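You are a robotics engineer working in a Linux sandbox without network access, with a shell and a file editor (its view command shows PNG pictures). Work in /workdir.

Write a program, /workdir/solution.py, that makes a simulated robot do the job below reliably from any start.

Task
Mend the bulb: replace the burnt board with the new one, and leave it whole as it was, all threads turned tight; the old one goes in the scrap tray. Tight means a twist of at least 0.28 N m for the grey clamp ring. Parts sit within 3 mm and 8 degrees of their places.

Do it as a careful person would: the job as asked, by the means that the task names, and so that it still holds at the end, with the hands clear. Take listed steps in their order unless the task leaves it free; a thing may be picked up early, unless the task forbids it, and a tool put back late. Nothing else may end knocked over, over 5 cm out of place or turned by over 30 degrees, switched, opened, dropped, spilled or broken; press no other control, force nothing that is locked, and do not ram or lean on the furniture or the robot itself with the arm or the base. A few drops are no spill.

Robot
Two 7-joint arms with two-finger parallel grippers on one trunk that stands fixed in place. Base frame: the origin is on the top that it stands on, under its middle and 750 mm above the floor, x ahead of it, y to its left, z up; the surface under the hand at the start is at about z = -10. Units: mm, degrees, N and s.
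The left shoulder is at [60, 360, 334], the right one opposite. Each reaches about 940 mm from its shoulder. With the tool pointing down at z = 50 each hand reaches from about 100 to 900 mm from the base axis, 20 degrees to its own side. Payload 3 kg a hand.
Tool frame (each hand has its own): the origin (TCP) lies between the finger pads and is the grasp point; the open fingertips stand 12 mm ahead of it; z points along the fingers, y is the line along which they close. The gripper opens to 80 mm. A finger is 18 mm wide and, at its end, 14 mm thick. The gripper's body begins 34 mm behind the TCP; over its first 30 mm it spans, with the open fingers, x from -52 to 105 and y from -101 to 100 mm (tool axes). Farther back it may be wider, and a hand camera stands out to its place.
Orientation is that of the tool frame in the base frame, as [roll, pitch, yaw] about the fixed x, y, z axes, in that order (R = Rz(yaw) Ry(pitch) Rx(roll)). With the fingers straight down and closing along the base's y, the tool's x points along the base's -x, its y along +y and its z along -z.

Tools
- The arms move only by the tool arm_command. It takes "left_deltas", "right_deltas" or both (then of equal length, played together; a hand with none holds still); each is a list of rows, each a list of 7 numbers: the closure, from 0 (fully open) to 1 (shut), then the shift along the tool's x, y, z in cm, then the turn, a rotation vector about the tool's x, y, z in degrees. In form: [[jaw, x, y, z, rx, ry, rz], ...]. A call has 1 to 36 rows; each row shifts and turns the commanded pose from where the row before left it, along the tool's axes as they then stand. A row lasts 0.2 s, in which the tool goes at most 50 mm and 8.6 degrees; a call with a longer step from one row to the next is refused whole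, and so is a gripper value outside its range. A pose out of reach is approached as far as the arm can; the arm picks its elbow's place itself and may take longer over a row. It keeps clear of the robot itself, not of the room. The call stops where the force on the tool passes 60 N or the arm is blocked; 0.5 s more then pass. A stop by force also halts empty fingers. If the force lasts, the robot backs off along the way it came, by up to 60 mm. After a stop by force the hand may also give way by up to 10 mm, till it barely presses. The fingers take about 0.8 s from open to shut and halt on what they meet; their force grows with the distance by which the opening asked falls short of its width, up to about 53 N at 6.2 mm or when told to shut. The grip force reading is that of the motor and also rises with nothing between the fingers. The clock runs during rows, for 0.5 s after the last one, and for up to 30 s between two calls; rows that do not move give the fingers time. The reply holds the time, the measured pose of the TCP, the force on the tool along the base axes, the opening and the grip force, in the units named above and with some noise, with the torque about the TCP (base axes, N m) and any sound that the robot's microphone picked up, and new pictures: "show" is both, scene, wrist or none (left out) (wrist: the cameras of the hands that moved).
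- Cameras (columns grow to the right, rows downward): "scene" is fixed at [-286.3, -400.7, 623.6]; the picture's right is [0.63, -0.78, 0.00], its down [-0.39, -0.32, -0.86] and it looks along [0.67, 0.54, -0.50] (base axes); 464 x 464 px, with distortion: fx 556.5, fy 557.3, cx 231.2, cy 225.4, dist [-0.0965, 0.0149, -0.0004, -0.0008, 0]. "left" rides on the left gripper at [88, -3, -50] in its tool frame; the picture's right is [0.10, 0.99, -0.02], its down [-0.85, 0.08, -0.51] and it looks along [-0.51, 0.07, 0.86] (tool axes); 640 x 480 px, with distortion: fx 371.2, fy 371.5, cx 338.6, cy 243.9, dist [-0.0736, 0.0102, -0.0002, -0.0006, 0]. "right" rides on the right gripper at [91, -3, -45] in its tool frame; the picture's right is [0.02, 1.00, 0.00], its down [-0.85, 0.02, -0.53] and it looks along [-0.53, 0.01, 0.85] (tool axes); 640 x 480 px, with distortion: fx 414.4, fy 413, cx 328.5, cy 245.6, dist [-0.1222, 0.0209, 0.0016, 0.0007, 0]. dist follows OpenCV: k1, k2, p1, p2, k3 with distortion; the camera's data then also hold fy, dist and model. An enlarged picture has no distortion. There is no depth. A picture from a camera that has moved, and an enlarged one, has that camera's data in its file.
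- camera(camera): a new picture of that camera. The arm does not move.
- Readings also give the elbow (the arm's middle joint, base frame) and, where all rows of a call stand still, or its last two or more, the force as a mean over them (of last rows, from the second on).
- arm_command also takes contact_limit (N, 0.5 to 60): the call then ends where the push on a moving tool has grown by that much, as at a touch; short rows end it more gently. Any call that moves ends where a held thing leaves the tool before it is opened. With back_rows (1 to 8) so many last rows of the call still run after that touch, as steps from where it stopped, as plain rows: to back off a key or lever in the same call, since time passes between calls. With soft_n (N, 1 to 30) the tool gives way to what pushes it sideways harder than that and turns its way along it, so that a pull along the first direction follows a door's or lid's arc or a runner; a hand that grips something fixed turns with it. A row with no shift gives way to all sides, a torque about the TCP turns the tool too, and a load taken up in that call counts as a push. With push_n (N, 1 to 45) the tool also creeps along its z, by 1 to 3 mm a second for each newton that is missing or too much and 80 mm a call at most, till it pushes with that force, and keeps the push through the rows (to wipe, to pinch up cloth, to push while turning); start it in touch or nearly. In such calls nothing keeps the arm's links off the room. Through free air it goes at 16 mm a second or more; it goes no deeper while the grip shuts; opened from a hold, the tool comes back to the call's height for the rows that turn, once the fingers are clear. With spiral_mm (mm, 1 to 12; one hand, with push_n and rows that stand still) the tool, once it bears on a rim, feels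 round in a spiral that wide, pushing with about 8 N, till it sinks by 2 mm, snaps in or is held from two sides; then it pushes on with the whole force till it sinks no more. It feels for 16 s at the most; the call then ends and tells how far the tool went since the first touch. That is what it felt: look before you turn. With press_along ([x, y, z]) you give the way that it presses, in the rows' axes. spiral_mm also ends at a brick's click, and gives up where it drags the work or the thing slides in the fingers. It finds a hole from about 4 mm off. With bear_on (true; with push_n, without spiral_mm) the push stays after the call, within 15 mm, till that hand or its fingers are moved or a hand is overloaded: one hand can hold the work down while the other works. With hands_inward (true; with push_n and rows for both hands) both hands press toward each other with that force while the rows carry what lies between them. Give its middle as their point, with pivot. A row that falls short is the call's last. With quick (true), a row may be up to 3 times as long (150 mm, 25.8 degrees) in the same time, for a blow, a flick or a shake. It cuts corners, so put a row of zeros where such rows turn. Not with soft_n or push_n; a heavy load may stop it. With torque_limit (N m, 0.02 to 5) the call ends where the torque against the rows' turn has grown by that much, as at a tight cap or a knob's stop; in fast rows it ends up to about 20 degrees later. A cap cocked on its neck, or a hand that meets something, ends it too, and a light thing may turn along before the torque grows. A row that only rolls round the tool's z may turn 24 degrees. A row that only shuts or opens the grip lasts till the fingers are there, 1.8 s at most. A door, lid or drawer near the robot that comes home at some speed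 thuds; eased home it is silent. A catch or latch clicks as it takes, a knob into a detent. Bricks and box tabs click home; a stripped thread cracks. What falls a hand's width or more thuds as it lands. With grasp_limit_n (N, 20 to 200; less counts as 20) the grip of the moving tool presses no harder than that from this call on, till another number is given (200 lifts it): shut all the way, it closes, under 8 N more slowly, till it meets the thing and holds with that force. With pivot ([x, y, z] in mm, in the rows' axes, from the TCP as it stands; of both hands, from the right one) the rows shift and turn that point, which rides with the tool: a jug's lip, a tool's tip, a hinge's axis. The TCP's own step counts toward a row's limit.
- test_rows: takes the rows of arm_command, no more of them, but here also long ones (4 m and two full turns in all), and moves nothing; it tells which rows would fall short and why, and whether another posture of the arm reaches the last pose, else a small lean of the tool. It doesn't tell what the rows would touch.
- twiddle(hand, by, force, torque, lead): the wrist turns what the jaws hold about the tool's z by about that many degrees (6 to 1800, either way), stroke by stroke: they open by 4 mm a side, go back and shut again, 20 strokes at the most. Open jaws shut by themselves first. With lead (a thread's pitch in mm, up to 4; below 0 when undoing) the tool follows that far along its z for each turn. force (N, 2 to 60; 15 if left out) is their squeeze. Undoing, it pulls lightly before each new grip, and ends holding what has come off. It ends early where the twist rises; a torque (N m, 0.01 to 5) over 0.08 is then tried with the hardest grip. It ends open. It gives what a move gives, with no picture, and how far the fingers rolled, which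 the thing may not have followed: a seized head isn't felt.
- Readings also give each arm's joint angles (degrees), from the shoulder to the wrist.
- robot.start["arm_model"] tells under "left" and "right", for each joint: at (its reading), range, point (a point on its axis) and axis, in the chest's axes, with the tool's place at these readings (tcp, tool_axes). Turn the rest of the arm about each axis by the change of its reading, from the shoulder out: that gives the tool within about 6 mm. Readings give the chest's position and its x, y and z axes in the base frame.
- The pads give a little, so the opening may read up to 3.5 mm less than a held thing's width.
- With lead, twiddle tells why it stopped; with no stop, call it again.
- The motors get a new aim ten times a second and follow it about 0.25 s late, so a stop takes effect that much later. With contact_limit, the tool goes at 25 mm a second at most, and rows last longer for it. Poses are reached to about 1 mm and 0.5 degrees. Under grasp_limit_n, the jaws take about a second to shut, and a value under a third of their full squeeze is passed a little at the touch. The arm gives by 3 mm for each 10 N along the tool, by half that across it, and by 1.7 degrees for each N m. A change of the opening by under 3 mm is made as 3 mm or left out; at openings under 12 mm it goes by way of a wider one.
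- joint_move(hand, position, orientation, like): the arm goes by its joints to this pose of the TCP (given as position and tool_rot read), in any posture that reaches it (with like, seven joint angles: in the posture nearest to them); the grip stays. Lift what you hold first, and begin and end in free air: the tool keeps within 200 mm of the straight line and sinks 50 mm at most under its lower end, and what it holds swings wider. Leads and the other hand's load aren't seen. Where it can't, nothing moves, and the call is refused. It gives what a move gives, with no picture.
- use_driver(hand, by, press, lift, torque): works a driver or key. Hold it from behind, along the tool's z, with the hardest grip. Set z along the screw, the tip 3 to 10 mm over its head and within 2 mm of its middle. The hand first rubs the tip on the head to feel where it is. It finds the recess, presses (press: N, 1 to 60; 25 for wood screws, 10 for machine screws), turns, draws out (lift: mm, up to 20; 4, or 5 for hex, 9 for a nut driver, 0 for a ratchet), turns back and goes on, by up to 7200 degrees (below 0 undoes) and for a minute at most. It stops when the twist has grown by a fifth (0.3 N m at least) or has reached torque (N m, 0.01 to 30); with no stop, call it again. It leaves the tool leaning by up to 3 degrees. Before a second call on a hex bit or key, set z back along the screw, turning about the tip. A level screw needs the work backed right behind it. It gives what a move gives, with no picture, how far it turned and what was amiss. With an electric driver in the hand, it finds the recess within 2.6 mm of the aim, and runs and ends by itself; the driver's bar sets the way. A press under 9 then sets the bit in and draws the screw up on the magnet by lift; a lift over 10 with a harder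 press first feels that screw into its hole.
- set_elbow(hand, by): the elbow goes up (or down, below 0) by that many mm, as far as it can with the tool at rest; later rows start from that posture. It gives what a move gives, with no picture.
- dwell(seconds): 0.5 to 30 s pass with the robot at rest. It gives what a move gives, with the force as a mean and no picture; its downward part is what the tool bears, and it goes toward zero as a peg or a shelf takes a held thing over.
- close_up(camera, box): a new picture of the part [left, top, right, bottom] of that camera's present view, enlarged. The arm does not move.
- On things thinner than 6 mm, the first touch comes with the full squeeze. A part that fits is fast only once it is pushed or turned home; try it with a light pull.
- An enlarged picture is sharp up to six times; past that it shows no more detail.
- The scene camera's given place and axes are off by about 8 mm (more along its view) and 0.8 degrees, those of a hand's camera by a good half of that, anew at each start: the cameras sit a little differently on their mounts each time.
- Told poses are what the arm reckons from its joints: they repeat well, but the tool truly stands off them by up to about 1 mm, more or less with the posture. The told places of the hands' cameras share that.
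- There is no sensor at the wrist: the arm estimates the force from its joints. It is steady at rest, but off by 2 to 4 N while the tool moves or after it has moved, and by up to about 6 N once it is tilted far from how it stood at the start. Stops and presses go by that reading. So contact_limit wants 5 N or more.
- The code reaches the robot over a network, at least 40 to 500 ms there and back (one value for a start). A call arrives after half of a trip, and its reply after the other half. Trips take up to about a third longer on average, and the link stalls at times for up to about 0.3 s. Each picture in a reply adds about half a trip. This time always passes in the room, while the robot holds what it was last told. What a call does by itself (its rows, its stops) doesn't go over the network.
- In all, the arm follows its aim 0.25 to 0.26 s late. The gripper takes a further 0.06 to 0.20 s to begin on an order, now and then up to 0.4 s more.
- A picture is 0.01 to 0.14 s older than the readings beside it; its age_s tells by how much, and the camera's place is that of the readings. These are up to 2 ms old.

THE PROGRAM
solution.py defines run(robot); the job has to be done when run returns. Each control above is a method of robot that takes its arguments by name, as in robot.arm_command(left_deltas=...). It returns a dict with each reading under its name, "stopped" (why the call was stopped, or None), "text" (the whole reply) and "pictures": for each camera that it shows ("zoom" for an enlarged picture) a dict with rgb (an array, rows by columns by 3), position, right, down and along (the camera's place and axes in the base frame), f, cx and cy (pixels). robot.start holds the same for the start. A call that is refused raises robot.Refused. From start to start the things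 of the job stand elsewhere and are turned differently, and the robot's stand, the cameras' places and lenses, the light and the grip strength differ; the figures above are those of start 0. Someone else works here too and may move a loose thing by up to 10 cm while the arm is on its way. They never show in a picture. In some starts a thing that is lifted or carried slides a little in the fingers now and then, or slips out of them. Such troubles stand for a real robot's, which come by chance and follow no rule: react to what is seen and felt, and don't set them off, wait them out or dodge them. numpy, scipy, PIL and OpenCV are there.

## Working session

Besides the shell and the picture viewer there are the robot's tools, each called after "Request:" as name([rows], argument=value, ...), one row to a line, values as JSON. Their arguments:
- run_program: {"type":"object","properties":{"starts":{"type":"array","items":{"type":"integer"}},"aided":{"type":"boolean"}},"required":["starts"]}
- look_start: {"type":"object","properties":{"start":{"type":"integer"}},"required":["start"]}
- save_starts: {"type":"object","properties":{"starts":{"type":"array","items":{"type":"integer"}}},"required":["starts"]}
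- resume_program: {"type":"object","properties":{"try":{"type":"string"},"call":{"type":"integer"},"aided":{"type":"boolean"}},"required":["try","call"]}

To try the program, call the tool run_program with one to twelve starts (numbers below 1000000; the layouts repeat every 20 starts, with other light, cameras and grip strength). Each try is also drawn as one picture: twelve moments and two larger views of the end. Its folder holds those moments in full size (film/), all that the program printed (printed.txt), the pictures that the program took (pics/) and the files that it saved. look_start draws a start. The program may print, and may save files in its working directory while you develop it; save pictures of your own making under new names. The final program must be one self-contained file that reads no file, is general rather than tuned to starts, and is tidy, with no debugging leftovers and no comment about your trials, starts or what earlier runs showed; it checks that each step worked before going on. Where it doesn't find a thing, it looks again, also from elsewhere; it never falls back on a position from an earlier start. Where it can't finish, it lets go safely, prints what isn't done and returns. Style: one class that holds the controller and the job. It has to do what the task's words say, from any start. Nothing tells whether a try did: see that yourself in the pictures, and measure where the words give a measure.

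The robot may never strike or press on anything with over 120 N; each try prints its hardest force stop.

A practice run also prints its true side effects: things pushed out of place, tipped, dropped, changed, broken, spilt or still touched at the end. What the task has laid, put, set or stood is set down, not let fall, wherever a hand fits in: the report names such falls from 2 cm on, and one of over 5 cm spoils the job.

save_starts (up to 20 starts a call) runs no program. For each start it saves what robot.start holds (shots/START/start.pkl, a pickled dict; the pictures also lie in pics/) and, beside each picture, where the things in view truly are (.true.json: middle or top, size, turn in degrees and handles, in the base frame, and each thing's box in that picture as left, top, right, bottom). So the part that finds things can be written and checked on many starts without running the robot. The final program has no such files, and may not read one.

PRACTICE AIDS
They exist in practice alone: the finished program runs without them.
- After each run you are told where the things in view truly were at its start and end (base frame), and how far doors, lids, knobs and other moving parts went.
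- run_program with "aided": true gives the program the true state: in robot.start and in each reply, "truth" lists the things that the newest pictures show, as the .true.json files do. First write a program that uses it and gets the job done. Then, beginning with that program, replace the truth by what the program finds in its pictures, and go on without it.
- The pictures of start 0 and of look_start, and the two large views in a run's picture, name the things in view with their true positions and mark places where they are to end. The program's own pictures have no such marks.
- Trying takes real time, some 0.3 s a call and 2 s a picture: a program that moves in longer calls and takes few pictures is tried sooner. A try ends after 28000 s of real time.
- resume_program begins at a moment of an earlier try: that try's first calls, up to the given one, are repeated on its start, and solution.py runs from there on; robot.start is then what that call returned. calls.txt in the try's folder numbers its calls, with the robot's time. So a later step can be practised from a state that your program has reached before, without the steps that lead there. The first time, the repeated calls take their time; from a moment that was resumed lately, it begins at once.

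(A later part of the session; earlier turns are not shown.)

```bash
cd /workdir/dev; cat p2_find.py; cat p3_move.py
```

```text
    # ------------------------------------------------------------------ finding things

    @staticmethod
    def peaks(score, least, count):
        """The indices of the highest separate peaks of a score over the map."""
        found = np.argwhere((score == ndimage.maximum_filter(score, 11)) & (score > least))
        return sorted(map(tuple, found), key=lambda cell: -score[cell])[:count]

    def find_bulb(self, views):
        """A white dome over a blue vice: sets the bulb's frame and size, the table's height and the plate's frame."""
        white, blue = self.share(views, "white", self.layer(105)), self.share(views, "blue", self.layer(32))
        score = (cv2.blur(white, (7, 7)) - cv2.blur(white, (25, 25))) * cv2.blur(blue, (13, 13))
        fits = []
        for cell, size in product(self.peaks(score, 0.01, 3), (0.9, 0.95, 1.0, 1.05, 1.1)):
            guess = frame(self.layer(FLANGE_HEIGHT * size)[cell])
            place, growth, support = self.fit(views, np.multiply(HEAD, size), guess, [8, 8, 8, 0, 0, 0, 0.05], reach=6)
            fits.append((support, size * growth, place))
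        support, self.size, self.bulb = max(fits, key=lambda fit: fit[0], default=(0, 1.0, None))
        if support < 0.55:
            return False
        self.table = self.bulb[2, 3] - FLANGE_HEIGHT * self.size
        rim = np.clip(circle(100, 10, np.arange(0, 360, 4)), [-64, -44, 0], [64, 44, 10]) * self.size
        plates = [frame([*self.bulb[:2, 3], self.table], [0, 0, yaw]) for yaw in range(0, 180, 2)]
        self.plate = min(plates, key=lambda plate: self.share(views, "green", transform(plate, rim)).sum())
        return True

    def find_tray(self, views):
        """The red tray: sets its frame and its half length and width."""
        labels, count = ndimage.label(self.share(views, "red", self.layer(20)) > 0.6)
        for label in range(1, count + 1):
            cells = self.layer(0)[labels == label][:, :2].astype(np.float32)
            middle, sides, yaw = cv2.minAreaRect(cells)
            if 60 < min(sides) and 85 < max(sides) < 170 and len(cells) * CELL ** 2 > 0.8 * np.prod(sides):
                self.tray = frame([*middle, self.table], [0, 0, yaw])
                self.tray_half = np.array(sides) / 2 + 1
                return True
        return False

    def sightings(self, part, views, near):
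        """Places where something of a part's colour and size lies, the likeliest first."""
        heights = np.arange(5, 200, 10)
        points = np.stack([self.layer(height) for height in heights], 2)
        share = self.share(views, part.colour, points)
        span, rise = 2 * int(part.radius * 0.8 / CELL) + 1, int(part.radius / 5) + 1
        inner = ndimage.uniform_filter(share, (span, span, 1))
        around = ndimage.uniform_filter(share, (2 * span + 3, 2 * span + 3, 1))
        score = inner * (inner - np.maximum(around, np.roll(inner, -rise, 2)))
        aside = norm(points[..., :2] - self.bulb[:2, 3], axis=-1)
        score[(heights > np.where(aside < 60, 130, 45)) | (aside < 35) & (heights < 75)] = 0
        score[ndimage.binary_erosion(self.solid[:, :, 16], iterations=3)] = 0
        score *= (score > 0.05) * np.exp(-norm(points[..., :2] - near[:2], axis=-1) / 600)
        return [points[cell] for cell in self.peaks(score, 0, 4)]

    def recognise(self, part, views, centre):
        """How a part lies near a point, on whichever face, and how well that fits the views."""
        cube = centre + np.moveaxis(np.mgrid[-28:29, -28:29, -28:29], 0, -1) * 2.5
        hull = ndimage.gaussian_filter(self.share(views, part.colour, cube) ** 2 * (cube[..., 2] > self.table - 3), 0.8)
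        tilts = [(tilt, yaw) for tilt in range(0, 181, 15)
                 for yaw in np.linspace(0, 360, 1 + int(23 * np.sin(np.radians(tilt))), endpoint=False)]
        turns = Rotation.from_rotvec([circle(tilt, 0, yaw) for tilt, yaw in tilts], degrees=True)
        skins = np.einsum("nij,pj->npi", turns.as_matrix(), part.skin - part.middle)
        middles = np.zeros((len(tilts), 3))
        for step in (16, 8, 8, 4, 4, 4, 2, 2, 2, 1, 1):
            options = middles[:, None] + step * np.r_[np.zeros((1, 3)), np.eye(3), -np.eye(3)]
            cells = np.moveaxis(options[:, :, None] + skins[:, None], -1, 0) / 2.5 + 28
            cover = ndimage.map_coordinates(hull, cells, order=1).mean(-1)
            middles = options[np.arange(len(tilts)), cover.argmax(1)]
        results = []
        for i in {0, len(tilts) - 1, *np.argsort(-cover.max(1))[:10]}:
            guess = frame(centre + middles[i], turns[i].as_rotvec(degrees=True)) @ frame(-part.middle)
            place, _, support = self.fit(views, part.tubes, guess, [5, 5, 5, 8, 8, 8, 0], reach=3)
            results.append((place, support * self.cover(part, views, place)))
        return max(results, key=lambda result: result[1])

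    def cover(self, part, views, place):
        """The share of a part so placed that shows its colour."""
        skin = transform(place, part.middle + 0.92 * (part.skin - part.middle))
        seen = np.concatenate([self.sample(view, skin, self.masks(view)[part.colour]) for view in views], 1)
        return seen.all(0).sum() / max(seen[0].sum(), 20)

    def yellow_spots(self, view, place, radius):
        """The rays to small yellow things near a frame, and where they cross its x-y plane."""
        eye = self.eye(view)
        yellow = view.log[..., :2].min(-1) - view.log[..., 2]
        visible, around = self.sample(view, transform(place, circle(18, 0, np.arange(0, 360, 5))), yellow)
        plain = np.clip(np.median(around[visible]), -0.1, 0.2) if visible.any() else 0
        _, _, stats, pixels = cv2.connectedComponentsWithStats((yellow > plain + 0.4).astype(np.uint8))
        rays = self.rays(view, np.nan_to_num(pixels)) @ eye[:3, :3].T
        depths = (place[:3, 3] - eye[:3, 3]) @ place[:3, 2] / (rays @ place[:3, 2])
        areas = stats[:, cv2.CC_STAT_AREA] * (depths / view.lens[0, 0]) ** 2 * (rays @ eye[:3, 2]) ** 3
        spots = transform(inv(place), eye[:3, 3] + rays * depths[:, None])[:, :2]
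        keep = (areas > 2.5) & (areas < 25) & (norm(spots, axis=1) < radius)
        return rays[keep], spots[keep]

    def fit_leds(self, view, guess, spread, axes=np.eye(3)):
        """The new board's place from its ring of LEDs, with x through its holes; None if not there."""
        leds = circle(LED_RADIUS, 2.0, np.arange(15, 360, 30)) * self.size
        rays, spots = self.yellow_spots(view, guess @ frame([0, 0, leds[0, 2]]), 32)
        spots, pattern = spots @ [1, 1j], leds[:, :2] @ [1, 1j]
        best, place = 3.0, None
        for (a, b), other in product(combinations(spots, 2), pattern[[2, 3, 4, -2, -3, -4]]):
            turn = (b - a) / (other - pattern[0])
            middle = a - turn * pattern[0]
            merit = np.exp(-abs(middle + turn * pattern[:, None] - spots).min(1) ** 2 / 2).sum()
            if merit > best and abs(abs(turn) - 1) < 0.15:
                best, place = merit, guess @ frame([middle.real, middle.imag, 0], [0, 0, np.angle(turn, deg=True)])
        if place is None:
            return None

        def placed(change):
            change = (change * spread).reshape(2, 3) @ axes.T
            return frame(place[:3, 3] + change[0], change[1]) @ frame(-place[:3, 3]) @ place

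        def misses(change):
            lines = transform(placed(change), leds) - self.eye(view)[:3, 3]
            return np.cross(lines[:, None], rays)

        change = np.zeros(6)
        for tolerance in (3.0, 1.2, 0.5):
            pairs = norm(misses(change), axis=-1) < tolerance
            if pairs.sum() < 4:
                return None
            change = least_squares(lambda x: np.r_[misses(x)[pairs].ravel() / 0.1, x], change, loss="soft_l1").x
        options = [placed(change) @ frame(turn=[0, 0, spin]) for spin in range(0, 180, 30)]
        return max(options, key=lambda option: self.chip_match(view, option) + 8 * abs(option[:3, 0] @ guess[:3, 0]))

    def chip_match(self, view, place):
        """How well a board so placed has its black chips and its holes where the view shows them."""
        x, y = np.mgrid[-13:13.1:0.5, -13:13.1:0.5].reshape(2, -1)
        chips, holes = (abs(x) < 2.7) & (abs(abs(y) - 10) < 1.7), np.hypot(abs(x) - PIN_RADIUS, y) < 1.8
        points = np.c_[x, y, 1.5 + chips] * self.size
        eye = transform(inv(place), self.eye(view)[:3, 3])
        sight = points[:, None] + unit(eye - points)[:, None] * np.arange(40)[:, None]
        visible, level = self.sample(view, transform(place, points), view.log[..., 0])
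        visible &= tube_distance(self.new.tubes[1:], sight).min(1) > 0.6
        if not visible.any():
            return 0.0
        dark = np.clip((np.percentile(level[visible], 70) - level - 0.5) * 3, -1, 1)
        return dark[visible & chips].sum() + np.maximum(dark[visible & holes], 0).sum()

    def find_pins(self, views):
        """The frame of the board's seat, with x through the two pins; None if they are not seen."""
        level = self.bulb @ frame([0, 0, (SEAT_HEIGHT + 4) * self.size])
        sights, first = [], None
        for view in views:
            rays, spots = self.yellow_spots(view, level, (PIN_RADIUS + 4) * self.size)
            if len(spots) == 2:
                first = spots[0] if first is None else first
                sights.append((self.eye(view)[:3, 3], rays[np.argsort(spots @ first)]))
        if len(sights) < 2:
            return None
        pins = []
        for side in (0, 1):
            across = [(np.eye(3) - np.outer(rays[side], rays[side]), eye) for eye, rays in sights]
            pins.append(np.linalg.solve(sum(a for a, _ in across), sum(a @ eye for a, eye in across)))
        line, middle = pins[1] - pins[0], np.mean(pins, 0)
        if abs(norm(line) - 2 * PIN_RADIUS * self.size) > 2:
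            return None
        return frame([*middle[:2], self.bulb[2, 3] + SEAT_HEIGHT * self.size],
                     [0, 0, np.degrees(np.arctan2(line[1], line[0]))])

    # ------------------------------------------------------------------ the room

    def carve(self, views):
        """Marks as empty all space through which the views show the table; the rest may be solid."""
        for view in views:
            cells = np.argwhere(~self.empty)
            points = cells * CELL + [*MAP_CORNER, self.table + CELL]
            self.empty[tuple(cells.T)] = np.all(self.sample(view, points, self.masks(view)["table"]), 0)
        standing = np.logical_and.accumulate(~self.empty, 2)
        self.solid = ndimage.maximum_filter(standing, (15, 15, 1)) & ~self.empty

    def chart(self):
        """Takes the robot and the things of the job out of the map; works out the distance to the rest."""
        cells = self.layer(0)
        ahead, aside = cells[..., 0], abs(cells[..., 1])
        self.empty[(ahead < 90) | (ahead < 185) & (aside > 220)] = True
        self.empty[norm(cells[..., :2] - self.bulb[:2, 3], axis=-1) < 88 * self.size] = True
        self.empty[(abs(transform(inv(self.tray), cells)[..., :2]) < self.tray_half + 18).all(-1), :24] = True
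        if self.new.place is not None:
            self.empty[norm(cells[..., :2] - self.new.place[:2, 3], axis=-1) < 36, :16] = True
        self.carve([])
        # A rod too thin to be seen may stand up from the top of a thing.
        tops = self.solid.sum(2)
        tops *= (tops == ndimage.maximum_filter(tops, 11)) & (tops >= 11)
        self.solid |= np.arange(self.solid.shape[2]) < 2 * ndimage.maximum_filter(tops, 5)[..., None]
        self.distances = ndimage.distance_transform_edt(~self.solid, CELL).astype(np.float32)

    def room(self, points, ignore=None):
        """How far points are from the robot's own stands and from everything on the table."""
        cells = np.moveaxis((points - [*MAP_CORNER, self.table + CELL]) / CELL, -1, 0)
        over = np.maximum(cells[2] - MAP_LAYERS + 1, 0) * CELL
        gaps = [np.hypot(ndimage.map_coordinates(self.distances, cells, order=1, mode="nearest"), over) - 8,
                585 - points[..., 0], tube_distance([(0, 60, -20, 60, 0)], points),
                tube_distance([(0, 78, 0, 150, 0), (0, 36, 0, 900, 0)], points + [45, 0, 0])]
        for hand, mirror in MIRROR.items():
            stand = points - SHOULDER * mirror[:3] * [1, 1, 0]
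            gaps += [tube_distance([(0, 88, -20, 150, 0), (0, 72, 0, 410, 0)], stand), block_distance([100, 112], 2, stand)]
            if hand != self.hand:
                housings = circle(np.array([-80, 50, 85]), [334, 270, 334], mirror[3] * self.reply[f"{hand}_joint angles"][0] - 90)
                gaps += [norm(stand - housing, axis=-1) - 72 for housing in housings]
        fixture, tray = transform(inv(self.plate), points), transform(inv(self.tray), points)
        gaps += [block_distance(np.multiply([66, 46], self.size), 15, fixture),
                 block_distance(np.multiply([37, 31], self.size), 42, fixture),
                 tube_distance(np.multiply([(0, 20, -45, 0, 0), (0, 29, -15, 0, 0), SOCKET[1]], self.size),
                               points - self.bulb[:3, 3]),
                 np.maximum(block_distance(self.tray_half, 26, tray),
                            np.minimum(-block_distance(self.tray_half - 5, 999, tray), tray[..., 2] - 4))]
        gaps += [tube_distance(part.tubes, transform(inv(part.place), points))
                 for part in self.parts if part.place is not None and part is not ignore]
        return np.min(gaps, 0)

    # ------------------------------------------------------------------ planning

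    def wrists(self, tools):
        """Where the wrist stands from the shoulder, in the arm's usual posture."""
        axis = tools[:, :3, 2]
        flange = tools[:, :3, 3] - 207 * axis - SHOULDER * MIRROR[self.hand][:3]
        return flange - 88 * unit(flange - axis * (flange * axis).sum(1, keepdims=True))

    def slack(self, poses):
        """How far hand poses are from the ends of the arm's reach and of the wrist's turn."""
        wrists = self.wrists(hand_frame(poses))
        turn = (poses[:, 3] - heading(wrists)) * MIRROR[self.hand][3]
        folded = np.hypot(norm(wrists[:, :2], axis=1), np.maximum(wrists[:, 2], 0))
        return np.min([folded - 218, 680 - norm(wrists, axis=1), turn + 90, 160 - turn], 0)

    @staticmethod
    def elbows(wrists):
        """Where the elbow stands from the shoulder when it is as high as it can be."""
        span = norm(wrists, axis=1, keepdims=True)
        foot = np.clip((span ** 2 + 327 ** 2 - 393 ** 2) / (2 * span), -326, 326)
        upward = unit([0, 0, 1] - wrists * wrists[:, 2:] / span ** 2)
        return unit(wrists) * foot + upward * np.sqrt(327 ** 2 - foot ** 2)

    def forearms(self, tools):
        """The middles of the forearm's spheres."""
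        wrists = self.wrists(tools)
        axes = np.stack([self.elbows(wrists) - wrists, unit(np.cross(wrists, tools[:, :3, 2]))], 1)
        return SHOULDER * MIRROR[self.hand][:3] + wrists[:, None] + FOREARM[:, :2] @ axes

    def clearance(self, poses, opening, ignore=None):
        """How freely the arm, the hand and what it holds stand at these poses."""
        tools, half = hand_frame(poses), opening / 2
        fingers = [(x, side * (half + y), z, radius) for side in (-1, 1) for x, y, z, radius in (
            (-6, 4, 8, 4), (6, 4, 8, 4), (-6, 11, 8, 4), (6, 11, 8, 4), (0, 10, -6, 11), (0, 15, -23, 13))]
        load = []
        if self.held is not None and self.held is not ignore:
            load = [(*point, 2) for point in transform(self.in_hand, self.held.skin[::2])]
        spheres = np.array(fingers + load + list(HAND))
        points = np.einsum("nij,pj->npi", tools[:, :3, :3], spheres[:, :3]) + tools[:, None, :3, 3]
        points, radii = np.concatenate([points, self.forearms(tools)], 1), np.r_[spheres[:, 3], FOREARM[:, 2]]
        gaps = np.minimum(self.room(points, ignore) - radii, 2 * (points[..., 2] - radii - self.table))
        gaps[:, :len(fingers)] *= 3
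        return gaps.min(1)

    def merits(self, poses, opening, ignore=None, lift=0):
        """How good poses are that are come down to from a lift above; minus infinity if they won't do."""
        both = np.concatenate([poses, poses + lift * UP])
        merit = np.full(len(both), -np.inf)
        slack = self.slack(both)
        if (slack > 0).any():
            gaps = self.clearance(both[slack > 0], opening, ignore)
            merit[slack > 0] = np.where(gaps > LEAST_CLEARANCE, np.minimum(gaps, 28), -np.inf)
        return (merit + 0.3 * np.minimum(slack, 30)).reshape(2, -1).min(0)

    def allowed(self, waypoints):
        """Whether the robot says that the hand can go through these poses."""
        rows = self.rows(along([self.aim, *waypoints], 200, 40))
        try:
            return "fall short" not in self.robot.test_rows(**{f"{self.hand}_deltas": rows})["text"]
        except self.robot.Refused:
            return False

    def free_run(self, waypoints, ends, margin):
        """The pose up to which a way is free. Next to the ends of a move, less than the margin will do."""
        poses = np.r_[ends, along(waypoints, 8, 4)]
        gaps, slack = self.clearance(poses, self.width()), self.slack(poses)
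        apart = norm((poses[:, None] - ends) * (1 - UP), axis=-1)
        needs = np.minimum((np.minimum(gaps[:2] - 1.5, 5) + 0.3 * apart).min(1), margin)
        free = (gaps > needs) & (slack > min(*slack[:2], 0) - 3)
        return poses[2 + np.cumprod(free[3:]).sum()]

    def search_route(self, ends, margin):
        """A free way between two poses, grown at random from both until they meet; None if they don't."""
        weights, span = np.array([1, 1, 1, 2, 4, 4]), np.array([110, 110, 300, 90, 15, 0])
        trees = [[[end]] for end in ends]
        for number in range(400):
            target = self.chance.uniform(ends.min(0), ends.max(0)) + span * self.chance.uniform(UP - 1, 1) ** 3
            for tree in trees[::(-1) ** number]:
                way = tree[norm(([way[-1] for way in tree] - target) * weights, axis=1).argmin()]
                target = self.free_run([way[-1], target], ends, margin)
                tree.append(way + [target])
            if np.allclose(trees[0][-1][-1], trees[1][-1][-1]):
                route, rest = [ends[0]], trees[0][-1][1:] + trees[1][-1][::-1]
                while rest:
                    direct = [np.allclose(self.free_run([route[-1], pose], ends, margin), pose) for pose in rest]
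                    farthest = max(np.flatnonzero(direct), default=0)
                    route, rest = route + [rest[farthest]], rest[farthest + 1:]
                return route
        return None

    def routes(self, goal):
        """Free ways to a pose, each with the step to take it in: first up, across and down, then any."""
        ends = np.array([self.aim, goal])
        for rise in range(0, 330, 20):
            route = [self.aim, *ends + np.outer(ends[:, 2].max() + rise - ends[:, 2], UP), goal]
            if np.allclose(self.free_run(route, ends, 15), goal):
                yield route, 35
                break
        for margin in (15, LEAST_CLEARANCE - 1):
            route = self.search_route(ends, margin)
            if route is not None:
                yield route, 20

    def approach(self, poses, merits, lift=0):
        """Brings the hand to a lift above the best of the poses that it can get to; gives that pose.

        After a mishap chance has a say, so that the same choice is not made over and over.
        """
        merits = merits + self.chance.normal(0, max(self.retries - 1, 0), len(poses))
        self.raise_elbow()
        for _ in range(12):
            if not np.isfinite(merits).any():
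                break
            pose = poses[merits.argmax()]
            merits[merits.argmax()] = -np.inf
            for route, step in self.routes(pose + lift * UP):
                if self.allowed([*route, pose]):
                    self.follow(route, step)
                    return pose.copy()
            merits -= 12 * np.exp(-norm(poses - pose, axis=1) / 40)
        raise RuntimeError("the hand finds no free way")

    def follow(self, route, step):
        """Takes a route; where it ends by coming down among the things, the hand feels its way."""
        goal = route[-1]
        low = goal[2] < min(route[-2][2] - 1, self.table + 110)
        self.drive(*route[:len(route) - low], step=step)
        if low and self.feel_down(goal, 14, 5):
            self.drive(self.aim + 25 * UP, step=8)
            raise RuntimeError("the hand touched something that it had not seen")
        self.raise_elbow()
        self.aim = self.aim + 0.4 * (self.measured() - self.aim)

    def travel(self, pose):
        self.approach(np.array([pose], float), [0])

    # ------------------------------------------------------------------ the arm

    def read(self, name):
        return np.array(self.reply[f"{self.hand}_{name}"], float)

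    def width(self):
        return float(self.read("grip_width"))

    def measured(self):
        roll, pitch, yaw = self.read("tool_rot")
        return np.r_[self.read("position"), self.aim[3:] + wrap([yaw - 180, -pitch, roll - 180] - self.aim[3:])]

    def rows(self, poses):
        """The rows that lead through these poses."""
        tools = hand_frame(poses)
        steps = inv(tools[:-1]) @ tools[1:]
        turns = Rotation.from_matrix(steps[:, :3, :3]).as_rotvec(degrees=True)
        return np.c_[np.full(len(steps), 1 - self.opening / 80), steps[:, :3, 3] / 10, turns].tolist()

    def drive(self, *waypoints, step=40, turn=8, **limits):
        """Moves the hand through the waypoints; tells whether a limit ended the move early."""
        poses = along([self.aim, *waypoints], step, turn)
        for first in range(0, len(poses) - 1, 35):
            stretch = poses[first:first + 36]
            self.reply = self.robot.arm_command(**{f"{self.hand}_deltas": self.rows(stretch)}, **limits)
            self.listen()
            stopped, short = self.reply["stopped"], "out of reach" in self.reply["text"]
            self.aim = self.measured() if stopped or short else stretch[-1]
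            self.check_grip()
            if short or stopped and "asked" not in stopped:
                raise RuntimeError(f"the arm did not get there: {stopped or 'out of reach'}")
            if stopped:
                if "contact_limit" in limits:
                    line = along(stretch, 0.1, turn)
                    self.aim = line[norm(line - self.aim, axis=1).argmin()]
                return True
        return False

    def raise_elbow(self):
        """Puts the elbow back on top, where the plans take it to be, if it has wandered to one side."""
        top = SHOULDER * MIRROR[self.hand][:3] + self.elbows(self.wrists(hand_frame([self.aim])))[0]
        astray = top - self.read("elbow")
        if norm(astray) > 75:
            with suppress(self.robot.Refused):
                self.reply = self.robot.set_elbow(hand=self.hand, by=float(max(astray[2], 10)))

    def listen(self):
        """Notes whether the dome's catch was last heard to take or to let go."""
        for word in re.findall(r"pop|snap", self.reply["text"].partition("heard")[2]):
            self.snapped = word == "snap"

    def check_grip(self):
        if self.held is not None and self.width() < 0.7 * self.held_width:
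            part, self.held = self.held, None
            part.last_seen = self.aim[:3]
            raise RuntimeError(f"the {part.name} slipped out of the fingers")

    def set_jaws(self, opening, force=200):
        self.opening = min(opening, 80.0)
        self.drive(grasp_limit_n=force)

    def feel_down(self, pose, force=7, step=4):
        """Goes slowly to a pose; tells whether the hand touched something on the way."""
        return self.drive(pose, step=step, contact_limit=force)

    def take_over(self, hand):
        """Goes on with this hand, lifted above everything on the bench."""
        self.hand, self.aim = hand, np.zeros(6)
        self.aim = self.measured()
        self.drive(self.aim + max(400 - self.aim[2], 0) * UP)

    def rest(self):
        """Takes the arm out of the other's way."""
        self.drive(REST * MIRROR[self.hand])
        with suppress(self.robot.Refused):
            self.reply = self.robot.joint_move(hand=self.hand, position=self.aim[:3].tolist(),
                                               orientation=[180, 0, 180], like=REST_JOINTS)

    # ------------------------------------------------------------------ looking

    def look(self):
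        """A view from the hand's camera; what the hand holds is left out of it."""
        view = self.make_view(self.robot.camera(camera=self.hand)["pictures"][self.hand], self.measured(), self.width())
        self.camera = SimpleNamespace(on_tool=inv(view.tool) @ view.told, lens=view.lens, shape=view.free.shape)
        if self.held is not None:
            outline = self.project(view, transform(view.tool @ self.in_hand, 1.15 * self.held.skin))
            cv2.fillConvexPoly(view.free, cv2.convexHull(outline.astype(np.int32)), 0)
        return view

    def look_closely(self, point, radius):
        """An enlarged view of what lies within a radius of a point."""
        local = transform(inv(hand_frame(self.measured()) @ self.camera.on_tool @ self.mount), point)
        whole = np.array(self.camera.shape[::-1])
        half = whole * np.clip(radius * self.camera.lens[0, 0] / local[2] / whole[1], 0.09, 0.5)
        middle = np.clip((self.camera.lens @ local)[:2] / local[2], half, whole - half)
        reply = self.robot.close_up(camera=self.hand, box=[int(edge) for edge in (*middle - half, *middle + half)])
        return self.make_view(reply["pictures"]["zoom"], self.measured(), self.width())

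    def look_around(self, point, distance, count, radius=None):
        """Views of a point from several sides; enlarged ones if a radius is given."""
        options = np.array(list(product(YAWS[::2], (-15, 0, 15, 30), (1, 1.25, 1.6, 2.1))))
        poses = np.zeros((len(options), 6))
        poses[:, 3:5] = options[:, :2]
        cameras = hand_frame(poses) @ self.camera.on_tool
        sights = cameras[:, :3, :3] @ unit(np.array([0, -0.08, 1]))
        poses[:, :3] = point - cameras[:, :3, 3] - sights * distance * options[:, 2:]
        lines = point - sights[:, None] * np.linspace(45, distance * options[:, 2:], 25, axis=1)
        merits = (self.merits(poses, self.width()) - 25 * options[:, 2] - 0.1 * abs(options[:, 1])
                  + 1.5 * np.clip(self.room(lines).min(1), -20, 15))
        views, apart = [], np.full(len(poses), 50.0)
        for _ in range(count):
            self.approach(poses, merits + apart - 0.04 * norm(poses - self.aim, axis=1))
            views.append(self.look() if radius is None else self.look_closely(point, radius))
            cosines = np.clip(sights @ unit(point - views[-1].told[:3, 3]), -1, 1)
            apart = np.minimum(apart, np.degrees(np.arccos(cosines)))
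        return views

    def sweep(self, poses):
        """Views of the whole bench from high above it."""
        views = []
        for pose in poses * MIRROR[self.hand]:
            if self.allowed([pose]):
                self.drive(pose)
                views.append(self.look())
        return views
```

```bash
cd /workdir/dev; cat p4_job.py
```

```text
    def find(self, part):
        """Looks for a part around where it was last seen, then all over the bench."""
        for wide in (False, True):
            if wide:
                self.travel(SURVEY[0] * MIRROR[self.hand])
            near = np.r_[part.last_seen[:2], self.table + 30]
            views = self.sweep(SURVEY) if wide else self.look_around(near, 270, 3)
            spots = self.sightings(part, views, near)
            if norm(near[:2] - self.bulb[:2, 3]) < 45:
                spots.insert(1, self.bulb[:3, 3] + [0, 0, 20])
            for spot in spots[:4 if wide else 2]:
                place, quality = self.recognise(part, self.look_around(spot, 165, 3), spot)
                if quality > 0.6:
                    part.place, part.last_seen = place, place[:3, 3]
                    return
        raise RuntimeError(f"the {part.name} is not to be seen")

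    def locate(self, part):
        """A part's place, looked for if it is not known."""
        if part.place is None:
            self.find(part)
        return part.place

    def confirm(self, part):
        """Looks whether a part is still in its place, and sets that more exactly."""
        view = self.look_closely(transform(part.place, part.middle), 1.25 * part.radius + 14)
        place = None
        if part is self.new and slant(part.place) < 30:
            place = self.fit_leds(view, part.place, [8, 8, 2, 3, 3, 30])
        else:
            fits = [self.fit([view], part.tubes, part.place, [4, 4, 0.7, 1, 1, 1, 0], reach=reach) for reach in (1.5, 4)]
            fitted, _, support = max(fits, key=lambda fit: fit[2])
            if support > 0.65:
                place = fitted
        part.place, part.last_seen = place, part.place[:3, 3]
        return place is not None

    def inspect_held(self):
        """Measures how the held part sits in the fingers, as it may have slid."""
        part, tool = self.held, hand_frame(self.measured())
        guess = tool @ self.in_hand
        view = self.look_closely(transform(guess, part.middle * (part is self.dome)), part.radius + 10)
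        if part is self.new and self.width() < part.radius:
            place = self.fit_leds(view, guess, [4, 2, 4, 1, 6, 30], tool[:3, :3])
        else:
            # The dome gives in the grip, and looks narrower for it.
            squash = np.diag([1, min(self.width() / part.grip_width, 1) if part is self.dome else 1, 1, 1])
            spread = [1 if part is self.dome else 3, 1, 3, 0.3, 3, 3, 0]
            fits = [self.fit([view], part.tubes, tool @ squash @ frame([0, 0, z], [0, pitch, 0]) @ self.in_hand,
                             spread, tool[:3, :3], 2.5) for z, pitch in product((0, 4, 8), (0, -7, 7, -14, 14))]
            place, _, support = max(fits, key=lambda fit: fit[2] + 0.06 * (fit is fits[0]))
            place = tool @ inv(tool @ squash) @ place if support > 0.6 else None
        if place is not None:
            self.in_hand = inv(tool) @ place
        return place is not None

    # ------------------------------------------------------------------ handling parts

    def off_axis(self, part):
        return norm(transform(self.locate(part), part.middle)[:2] - self.bulb[:2, 3])

    def on_bulb(self, part, height, tolerance):
        """Whether a part stands level on the bulb's axis, its foot about a height over the flange."""
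        return (self.off_axis(part) < max(tolerance, 2.2) and slant(part.place) < 3 + tolerance
                and abs(part.place[2, 3] - self.bulb[2, 3] - height * self.size) < tolerance)

    def grasps(self, part):
        """Hand poses that grip a part across its axis, what each costs, and the part's width there.

        The cost grows with the slant that the part would still have when set down again.
        """
        upright = slant(part.place) < 40
        if upright:
            point, width = [0, 0, part.grip_height], part.grip_width
        else:
            point, width = part.middle * (part.grip_width > part.radius), 2 * part.radius
        axis, skin = part.place[:3, 2], transform(part.place, part.skin)
        yaws = YAWS if abs(axis[2]) > 0.985 else heading(axis) + np.arange(-360, 361, 180)
        poses = np.array([(*transform(part.place, point), yaw, tilt, 0) for yaw in yaws for tilt in range(-30, 61, 5)])
        back = -hand_frame(poses)[:, :3, 2]
        poses[:, :3] += back * np.maximum(((skin - poses[0, :3]) @ back.T).max(0) - 30, 0)[:, None]
        tips = 12 * back[:, 2] + 10 * norm(back[:, :2], axis=1)
        poses[:, 2] = np.maximum(poses[:, 2], max(skin[:, 2].min(), self.table) + tips + 3)
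        leaning = np.degrees(np.arctan2(circle(1, 0, poses[:, 3]) @ axis, axis[2]))
        level = wrap(poses[:, 4] - leaning)
        return poses, 1.5 * abs(level - np.clip(level, -30, 50)) + (0.6 if upright else 0.1) * abs(level), width

    def pick_up(self, part, extra_cost=None):
        """Grips a part wherever it lies and lifts it."""
        for _ in range(4):
            before = transform(self.locate(part), part.middle)
            poses, costs, width = self.grasps(part)
            opening, lift = min(width + 22, 80), 20 + 0.5 * part.height
            if extra_cost is not None:
                costs += extra_cost(poses)
            if part.last_yaw is not None:
                costs += np.minimum(0.5 * abs(poses[:, 3] - part.last_yaw), 10)
            self.set_jaws(opening)
            pose = self.approach(poses, self.merits(poses, opening, part, lift) - costs, lift)
            if self.confirm(part):
                shift = transform(part.place, part.middle) - before
                if norm(shift) < 6:
                    pose[:3] += shift
                    self.close_on(part, pose, width)
                    return self.lift_off(part)
        raise RuntimeError(f"the {part.name} does not stay where it was seen")

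    def close_on(self, part, pose, width):
        """Lowers the open fingers around a part and shuts them."""
        self.drive(pose + (self.aim[2] - pose[2]) * UP)
        touched = self.feel_down(pose, 9, 5) and self.aim[2] > pose[2] + 3
        if not touched:
            self.set_jaws(0, 45 if part is self.dome and not self.retries else 200)
        if touched or not 0.8 * width - 1 < self.width() < width + 5:
            part.place = None
            raise RuntimeError(f"the fingers did not get hold of the {part.name}")

    def lift_off(self, part):
        """Draws the gripped part up off whatever it sits on."""
        self.in_hand = inv(hand_frame(self.measured())) @ part.place
        self.in_hand[1, 3] = 0
        self.held, self.held_width, part.place = part, self.width(), None
        self.drive(self.aim + 16 * UP, step=2)
        self.drive(self.aim + 26 * UP, step=9)

    def placings(self, points, yaws, tilts):
        """Hand poses that set the held part down with its foot over these points."""
        poses = np.array([(*point, yaw, tilt, 0) for point, yaw, tilt in product(points, yaws, tilts)], float)
        parts = hand_frame(poses * [0, 0, 0, 1, 1, 1]) @ self.in_hand
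        poses[:, :3] -= parts[:, :3, 3]
        poses[:, 2] -= (parts[:, 2, :3] @ self.held.skin.T).min(1)
        return poses

    def level_tilt(self):
        """The hand's tilt at which the held part is upright."""
        return np.degrees(np.arctan2(self.in_hand[0, 2], -self.in_hand[2, 2]))

    def lower(self, pose):
        """Lowers the held part until it rests on something; gives how far above the pose that is."""
        self.drive(pose + (self.aim[2] - pose[2]) * UP)
        self.feel_down(pose + 12 * UP, 9, 5)
        if not self.feel_down(pose - 10 * UP, 6, 1.5):
            raise RuntimeError(f"nothing takes the weight of the {self.held.name}")
        return self.aim[2] - pose[2]

    def release(self, floor):
        """Opens the fingers, leaving the part on a floor of that height, and draws them up clear of it."""
        part, self.held = self.held, None
        part.place, part.last_yaw = hand_frame(self.measured()) @ self.in_hand, self.aim[3]
        if slant(part.place) < 50:
            part.place = frame(part.place[:3, 3], [0, 0, heading(part.place[:3, 0])])
        part.place[2, 3] += floor - transform(part.place, part.skin)[:, 2].min()
        self.set_jaws(self.held_width + 20)
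        self.drive(self.aim + (22 + 0.5 * part.height) * UP, step=12)

    def park(self):
        """Sets the held part down on a free spot of the table, as nearly upright as the hand can."""
        part = self.held
        spots = self.layer(0)[::4, ::4].reshape(-1, 3)
        aside = norm(spots[:, :2] - self.bulb[:2, 3], axis=1)
        spots = spots[(aside > 115) & (aside < 400) & (self.room(spots + [0, 0, 10]) > part.radius + 20)]
        if not len(spots):
            raise RuntimeError("there is no free spot on the table")
        level = self.level_tilt()
        tilts = [level] if -20 < level < 40 else np.clip(level, [-33, -30, -26, -22], [55, 50, 45, 40])
        poses = self.placings(spots, YAWS[::3], tilts)
        costs = (0.06 * norm(poses[:, :2] - self.bulb[:2, 3], axis=1) + 0.03 * abs(poses[:, 3] - self.aim[3])
                 + 4 * abs(poses[:, 4] - level) - 0.15 * np.minimum(self.room(poses[:, :3] * [1, 1, 0] + [0, 0, 150]), 150))
        for place in (self.dome.place, self.ring.place, self.new.place, self.tray):
            if place is not None:
                costs += 0.2 * np.maximum(135 - norm(poses[:, :2] - place[:2, 3], axis=1), 0)
        self.lower(self.approach(poses, self.merits(poses, 80, part, 30) - costs, 30))
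        self.release(self.table)
        self.confirm(part)

    def fetch(self, part, most_tilt, extra_cost=None):
        """Gets a part upright into the fingers, first standing it up elsewhere if need be."""
        for _ in range(6):
            self.pick_up(part, extra_cost)
            if abs(self.level_tilt()) < most_tilt and abs(self.held_width - part.grip_width) < 10:
                return
            self.park()
        raise RuntimeError(f"the {part.name} could not be stood upright")

    def set_on_bulb(self, part, rest):
        """Fetches the ring or the dome and sets it on the bulb, turned as it was, its foot at a height."""
        self.fetch(part, 12)
        foot = [self.bulb[:3, 3] + [0, 0, rest]]
        poses = self.placings(foot, YAWS, [self.level_tilt()])
        costs = np.minimum(0.5 * abs(heading((hand_frame(poses) @ self.in_hand)[:, :3, 0])), 12)
        yaw = self.approach(poses, self.merits(poses, 80, part, 42) - costs, 42)[3]
        for offset in (0, 0, 2.5, -2.5):
            self.inspect_held()
            pose = self.placings(foot + circle(offset, 0, yaw), [yaw], [self.level_tilt()])[0]
            if self.lower(pose) < 3.5:
                self.release(foot[0][2])
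                if self.confirm(part) and self.on_bulb(part, rest, 3.5):
                    return
                break
            self.drive(pose + 42 * UP, step=9)
        raise RuntimeError(f"the {part.name} does not sit square on the bulb")

    # ------------------------------------------------------------------ the ring's thread

    def reach_for_ring(self, undoing):
        """Puts the open fingers around the ring; gives the yaws at which a stroke begins and ends."""
        yaws = YAWS if undoing else YAWS[::-1]
        poses = np.array([(*self.bulb[:2, 3], self.ring.place[2, 3] + self.ring.grip_height, yaw, 0, 0) for yaw in yaws])
        merits = np.r_[self.merits(poses, 72, self.ring, 35), [-np.inf] * 12]
        spans = np.arange(3, 13)
        strokes = np.array([[merits[first:first + span + 1].min() + 2 * span for span in spans] for first in range(len(yaws))])
        self.set_jaws(72)
        start = self.approach(poses, strokes.max(1), 35)
        if self.feel_down(start, 9, 5):
            raise RuntimeError("the fingers do not go around the ring")
        first = abs(yaws - start[3]).argmin()
        for span in spans[strokes[first].argmax()::-1]:
            if self.allowed([poses[first + span]]):
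                return yaws[first], yaws[first + span]
        raise RuntimeError("there is no room to turn the ring")

    def turn_ring(self, angle, turn, press=0.0, pull=0.0, **limits):
        """Turns the gripped ring along its thread, pressing first or pulling last; a positive angle undoes it."""
        start = self.aim - press * UP
        end = start + angle * (YAW + UP * THREAD_PITCH / 360)
        return self.drive(start, end, end + pull * UP, turn=turn, **limits)

    def grip_ring(self, yaw, rise, force):
        """Takes a new grip on the ring, which stands by a rise above its home."""
        if self.opening < self.ring.grip_width:
            self.set_jaws(self.ring.grip_width + 14)
        axis = self.bulb[:3, 3] + [0, 0, self.ring.grip_height + rise]
        self.drive(np.r_[axis, self.aim[3], 0, 0], np.r_[axis, yaw, 0, 0], turn=22)
        self.set_jaws(0, force)
        if abs(self.width() - self.ring.grip_width) > 5:
            self.ring.place = None
            raise RuntimeError("the fingers did not get hold of the ring")

    def unscrew_ring(self):
        """Turns the ring stroke by stroke until it follows a light pull, and lifts it off."""
        start, end = self.reach_for_ring(undoing=True)
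        for turned in np.arange(0, 1800, end - start):
            self.grip_ring(start, min(turned / 360 * THREAD_PITCH, THREAD_LENGTH), 200)
            height = self.measured()[2]
            self.turn_ring(end - start, 20, pull=3.5)
            rise = self.measured()[2] - height
            if rise > 2.3:
                self.ring.place = frame([*self.measured()[:2], self.bulb[2, 3] + THREAD_LENGTH + rise])
                return self.lift_off(self.ring)
        raise RuntimeError("the ring does not come off")

    def tighten_ring(self, yaw):
        """Turns on in small steps with a firm grip, which slips once the ring is home.

        Gives the twist, in N m, that two of the readings bear out.
        """
        self.grip_ring(yaw, 0, 200 if self.retries else 48)
        twists = [self.read("moment")[2]]
        while len(twists) < 13 and min(twists[-2:]) - twists[0] < 3.5 * TIGHT_TORQUE:
            self.turn_ring(-2.4, 3)
            twists.append(self.read("moment")[2])
        self.set_jaws(self.ring.grip_width + 14)
        return sorted(twists)[-2] - max(twists[0], self.read("moment")[2])

    def screw_ring_down(self):
        """Runs the ring down its thread with a light grip until it resists, then tightens it."""
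        start, end = self.reach_for_ring(undoing=False)
        for turned in np.arange(0, 2000, start - end):
            self.grip_ring(start, 1, 25)
            resisted = self.turn_ring(end - start, 12, press=0.8, torque_limit=0.35)
            if (resisted or turned > 950) and all(self.tighten_ring(start) > 1.3 * TIGHT_TORQUE for _ in range(2)):
                self.set_jaws(80)
                return self.drive(self.aim + 33 * UP, step=12)
        raise RuntimeError("the ring does not get tight")

    # ------------------------------------------------------------------ the steps of the job

    def survey(self):
        """Checks the camera, finds the bulb, the tray and the new board, and maps all else."""
        self.take_over("left")
        self.rest()
        self.take_over("right")
        views = []
        for shift in (0, 30):
            views += self.sweep(SURVEY + [-shift, -shift, 2 * shift, 0, 0, 0])
            self.learn_colours(views)
            self.calibrate(views)
            if self.find_bulb(views) and self.find_tray(views):
                break
        else:
            raise RuntimeError("the bulb and the scrap tray are not both to be seen")
        self.make_parts()
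        self.carve(views)
        for spot in self.sightings(self.new, views, self.bulb[:3, 3])[:1]:
            self.new.place = frame([*spot[:2], self.table])
        self.chart()
        near = self.look_around(self.bulb[:3, 3] + [0, 0, 20], 200, 3)
        self.calibrate(views + near)
        self.bulb, growth, _ = self.fit(near, np.multiply(HEAD, self.size), self.bulb, [2, 2, 2, 0, 0, 0, 0.02], reach=2)
        self.size *= growth
        spot = self.new.place
        self.make_parts()
        self.new.place = spot
        self.carve(near)
        self.chart()

    def make_parts(self):
        self.dome = self.make_part("dome", DOME, "white", 27, 57)
        self.ring = self.make_part("clamp ring", RING, "grey", 15.5, 50)
        self.old = self.make_part("burnt board", BOARD, "burnt", 21.5, 11.5)
        self.new = self.make_part("new board", BOARD, "new", 21.5, 11.5)
        self.parts = [self.dome, self.ring, self.old, self.new]
        self.dome.place = self.ring.place = self.bulb
        self.old.place = self.bulb @ frame([0, 0, SEAT_HEIGHT * self.size])

    def remove_dome(self):
        if self.off_axis(self.dome) < 100:
            self.pick_up(self.dome)
            self.park()

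    def measure_ring(self):
        """Takes the bulb's axis from the ring, now that it is in sight."""
        views = self.look_around(self.bulb[:3, 3] + self.ring.middle, 150, 2, 42)
        place, _, support = self.fit(views, self.ring.tubes, self.bulb, [2, 2, 1, 0, 0, 0, 0.01], reach=2)
        if support < 0.65:
            raise RuntimeError("the clamp ring is not to be seen on the bulb")
        self.bulb = frame([*place[:2, 3], min(place[2, 3], self.bulb[2, 3] + 0.7)])
        self.ring.place, self.old.place = place, self.bulb @ frame([0, 0, SEAT_HEIGHT * self.size])

    def remove_ring(self):
        if self.on_bulb(self.ring, 1.5, 4):
            self.unscrew_ring()
        elif self.off_axis(self.ring) < 100:
            self.pick_up(self.ring)
        if self.held is not None:
            self.park()

    def over_tray(self, point):
        """Whether the camera shows the tray's opening all around a board that is over this point."""
        view = self.look()
        around = circle(self.old.radius + 3, self.table + 22, np.arange(0, 360, 10)) + point * [1, 1, 0]
        visible, red, burnt = self.sample(view, around, self.masks(view)["red"], self.masks(view)["burnt"])
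        return (red & visible).sum() > 8 and (red | burnt)[visible].mean() > 0.85

    def scrap_old_board(self):
        part = self.old
        inside = abs(transform(inv(self.tray), transform(self.locate(part), part.middle)))
        if (inside < [*self.tray_half - 12, 24]).all():
            return
        self.pick_up(part)
        for _ in range(3):
            play = np.maximum(self.tray_half - part.radius - 14, 0)
            spots = transform(self.tray, [(x * play[0], y * play[1], 4) for x, y in product((0, -1, 1), repeat=2)])
            level = np.clip(self.level_tilt(), -20, 40)
            poses = self.placings(spots, YAWS, level + np.arange(-30, 31, 5))
            costs = (0.8 * abs(poses[:, 4] - level) + 0.1 * norm(poses[:, :2] - self.tray[:2, 3], axis=1)
                     + 0.03 * abs(poses[:, 3] - self.aim[3]))
            pose = self.approach(poses, self.merits(poses, self.held_width + 20, part, 50) - costs, 50)
            if self.over_tray((hand_frame(pose) @ self.in_hand)[:3, 3]):
                self.lower(pose)
                self.release(self.table + 4)
                if self.confirm(part) and self.over_tray(part.place[:3, 3]):
                    return
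                break
            self.find_tray(self.look_around(self.tray[:3, 3], 320, 3))
        raise RuntimeError("the burnt board is not seen in the scrap tray")

    def measure_pins(self):
        views = self.look_around(self.bulb[:3, 3] + [0, 0, 8], 135, 3, 34)
        self.seat = self.find_pins(views)
        if self.seat is None:
            raise RuntimeError("the two pins are not to be seen")

    def seating_cost(self, grasps):
        """How awkward it would be to seat the new board after each of these grasps."""
        yaws = wrap(grasps[:, 3] + heading(self.seat[:3, 0]) - heading(self.new.place[:3, 0]), 180)
        poses = grasps.copy()
        poses[:, :3], poses[:, 3] = self.seat[:3, 3] + [0, 0, self.new.grip_height], yaws
        return -np.max([self.merits(poses + half * YAW, 32) for half in (-180, 0, 180)], 0).clip(-30)

    def seatings(self):
        """The hand poses that put the held board's holes on the pins."""
        tilt = self.level_tilt()
        holes = (hand_frame([0, 0, 0, 0, tilt, 0]) @ self.in_hand)[:3, 0]
        yaw = wrap(heading(self.seat[:3, 0]) - heading(holes), 180)
        return self.placings([self.seat[:3, 3]], yaw + np.array([-180, 0, 180]), [tilt])

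    def fit_new_board(self):
        part = self.new
        self.set_jaws(34)
        self.look_around(transform(self.locate(part), part.middle), 170, 1)
        self.confirm(part)
        if self.on_bulb(part, SEAT_HEIGHT, 2):
            return
        self.fetch(part, 23, self.seating_cost)
        poses = self.seatings()
        self.approach(poses, self.merits(poses, 32, part, 24) - 0.03 * abs(poses[:, 3] - self.aim[3]), 24)
        for offset in [(0, 0, 0)] * 2 + list(circle(1.2, 0, [0, 180, 90, 270])):
            if not self.inspect_held():
                break
            poses = self.seatings()
            pose = poses[abs(poses[:, 3] - self.aim[3]).argmin()] + np.r_[offset, 0, 0, 0]
            if self.lower(pose) < 3.2:
                self.release(self.seat[2, 3])
                if self.confirm(part) and self.on_bulb(part, SEAT_HEIGHT, 2):
                    return
                break
            self.drive(pose + 20 * UP, step=6)
        raise RuntimeError("the new board does not sit on its pins")

    def fit_ring(self):
        if not self.on_bulb(self.ring, 2, 4):
            self.set_on_bulb(self.ring, THREAD_LENGTH)
        self.screw_ring_down()
        self.ring.place = self.bulb
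        if not (self.confirm(self.ring) and self.on_bulb(self.ring, 0, 2)):
            self.remove_ring()
            raise RuntimeError("the ring got tight before it was home")

    def fit_dome(self):
        if not self.on_bulb(self.dome, 1, 3):
            self.set_on_bulb(self.dome, 1)
        if not self.snapped:
            self.press_dome()
        if not (self.snapped and self.confirm(self.dome) and self.on_bulb(self.dome, 0, 2.5)):
            self.remove_dome()
            raise RuntimeError("the dome did not snap home")

    def press_dome(self):
        """Presses on the middle of the dome with both fingertips until it snaps home."""
        self.set_jaws(13)
        poses = np.array([(*self.bulb[:3, 3] + [0, 0, self.dome.height + 12], yaw, 0, 0) for yaw in YAWS])
        pose = self.approach(poses, self.merits(poses, 13, self.dome, 12) - 0.1 * abs(YAWS - self.aim[3]), 12)
        unloaded = self.read("contact_force")
        self.feel_down(pose - 3 * UP, 6, 2)
        for _ in range(16):
            force = self.read("contact_force") - unloaded
            if self.snapped or force[2] > 48:
                break
            self.drive(self.aim + [*0.1 * force[:2], -1.5, 0, 0, 0])
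        self.drive(self.aim + 35 * UP, step=8)
        self.set_jaws(80)

    def withdraw(self):
        self.travel(SURVEY[2] * MIRROR[self.hand] * [1, 1, 1, 1, 0, 0])

    def let_go(self):
        """After a mishap: sets down what the hand holds, opens the fingers and draws them clear."""
        for action in (self.park, self.set_down_here, self.draw_clear):
            if (self.held is None) == (action == self.draw_clear):
                try:
                    action()
                except (RuntimeError, self.robot.Refused) as trouble:
                    print(f"While letting go: {trouble}")

    def set_down_here(self):
        self.feel_down(self.aim + (self.table - self.aim[2]) * UP)
        part = self.held
        self.release(self.table)
        self.confirm(part)

    def draw_clear(self):
        self.set_jaws(self.width() + 16)
        self.drive(self.aim + np.clip(200 - self.aim[2], 0, 45) * UP, step=10)

    def attempt(self, step):
        """Does a step, starting it afresh after each mishap; tells whether it got done."""
        for self.retries in range(6):
            try:
                for part in self.parts:
                    self.locate(part)
                step()
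                return True
            except (RuntimeError, self.robot.Refused) as trouble:
                print(f"Mishap: {trouble}")
                self.let_go()
        return False

    def mend(self):
        steps = [(self.survey, "look over the bench"),
                 (self.remove_dome, "take the dome off"),
                 (self.measure_ring, "find the clamp ring"),
                 (self.remove_ring, "unscrew the clamp ring"),
                 (self.scrap_old_board, "put the burnt board in the scrap tray"),
                 (self.measure_pins, "find the pins"),
                 (self.fit_new_board, "seat the new board"),
                 (self.fit_ring, "screw the clamp ring tight"),
                 (self.fit_dome, "snap the dome on"),
                 (self.withdraw, "take the hand away")]
        for number, (step, _) in enumerate(steps):
            if not self.attempt(step):
                print("Not done: " + "; ".join(words for _, words in steps[number:]))
                return
        print("The bulb is mended and the burnt board is in the scrap tray.")


def run(robot):
    BulbMender(robot).mend()
```

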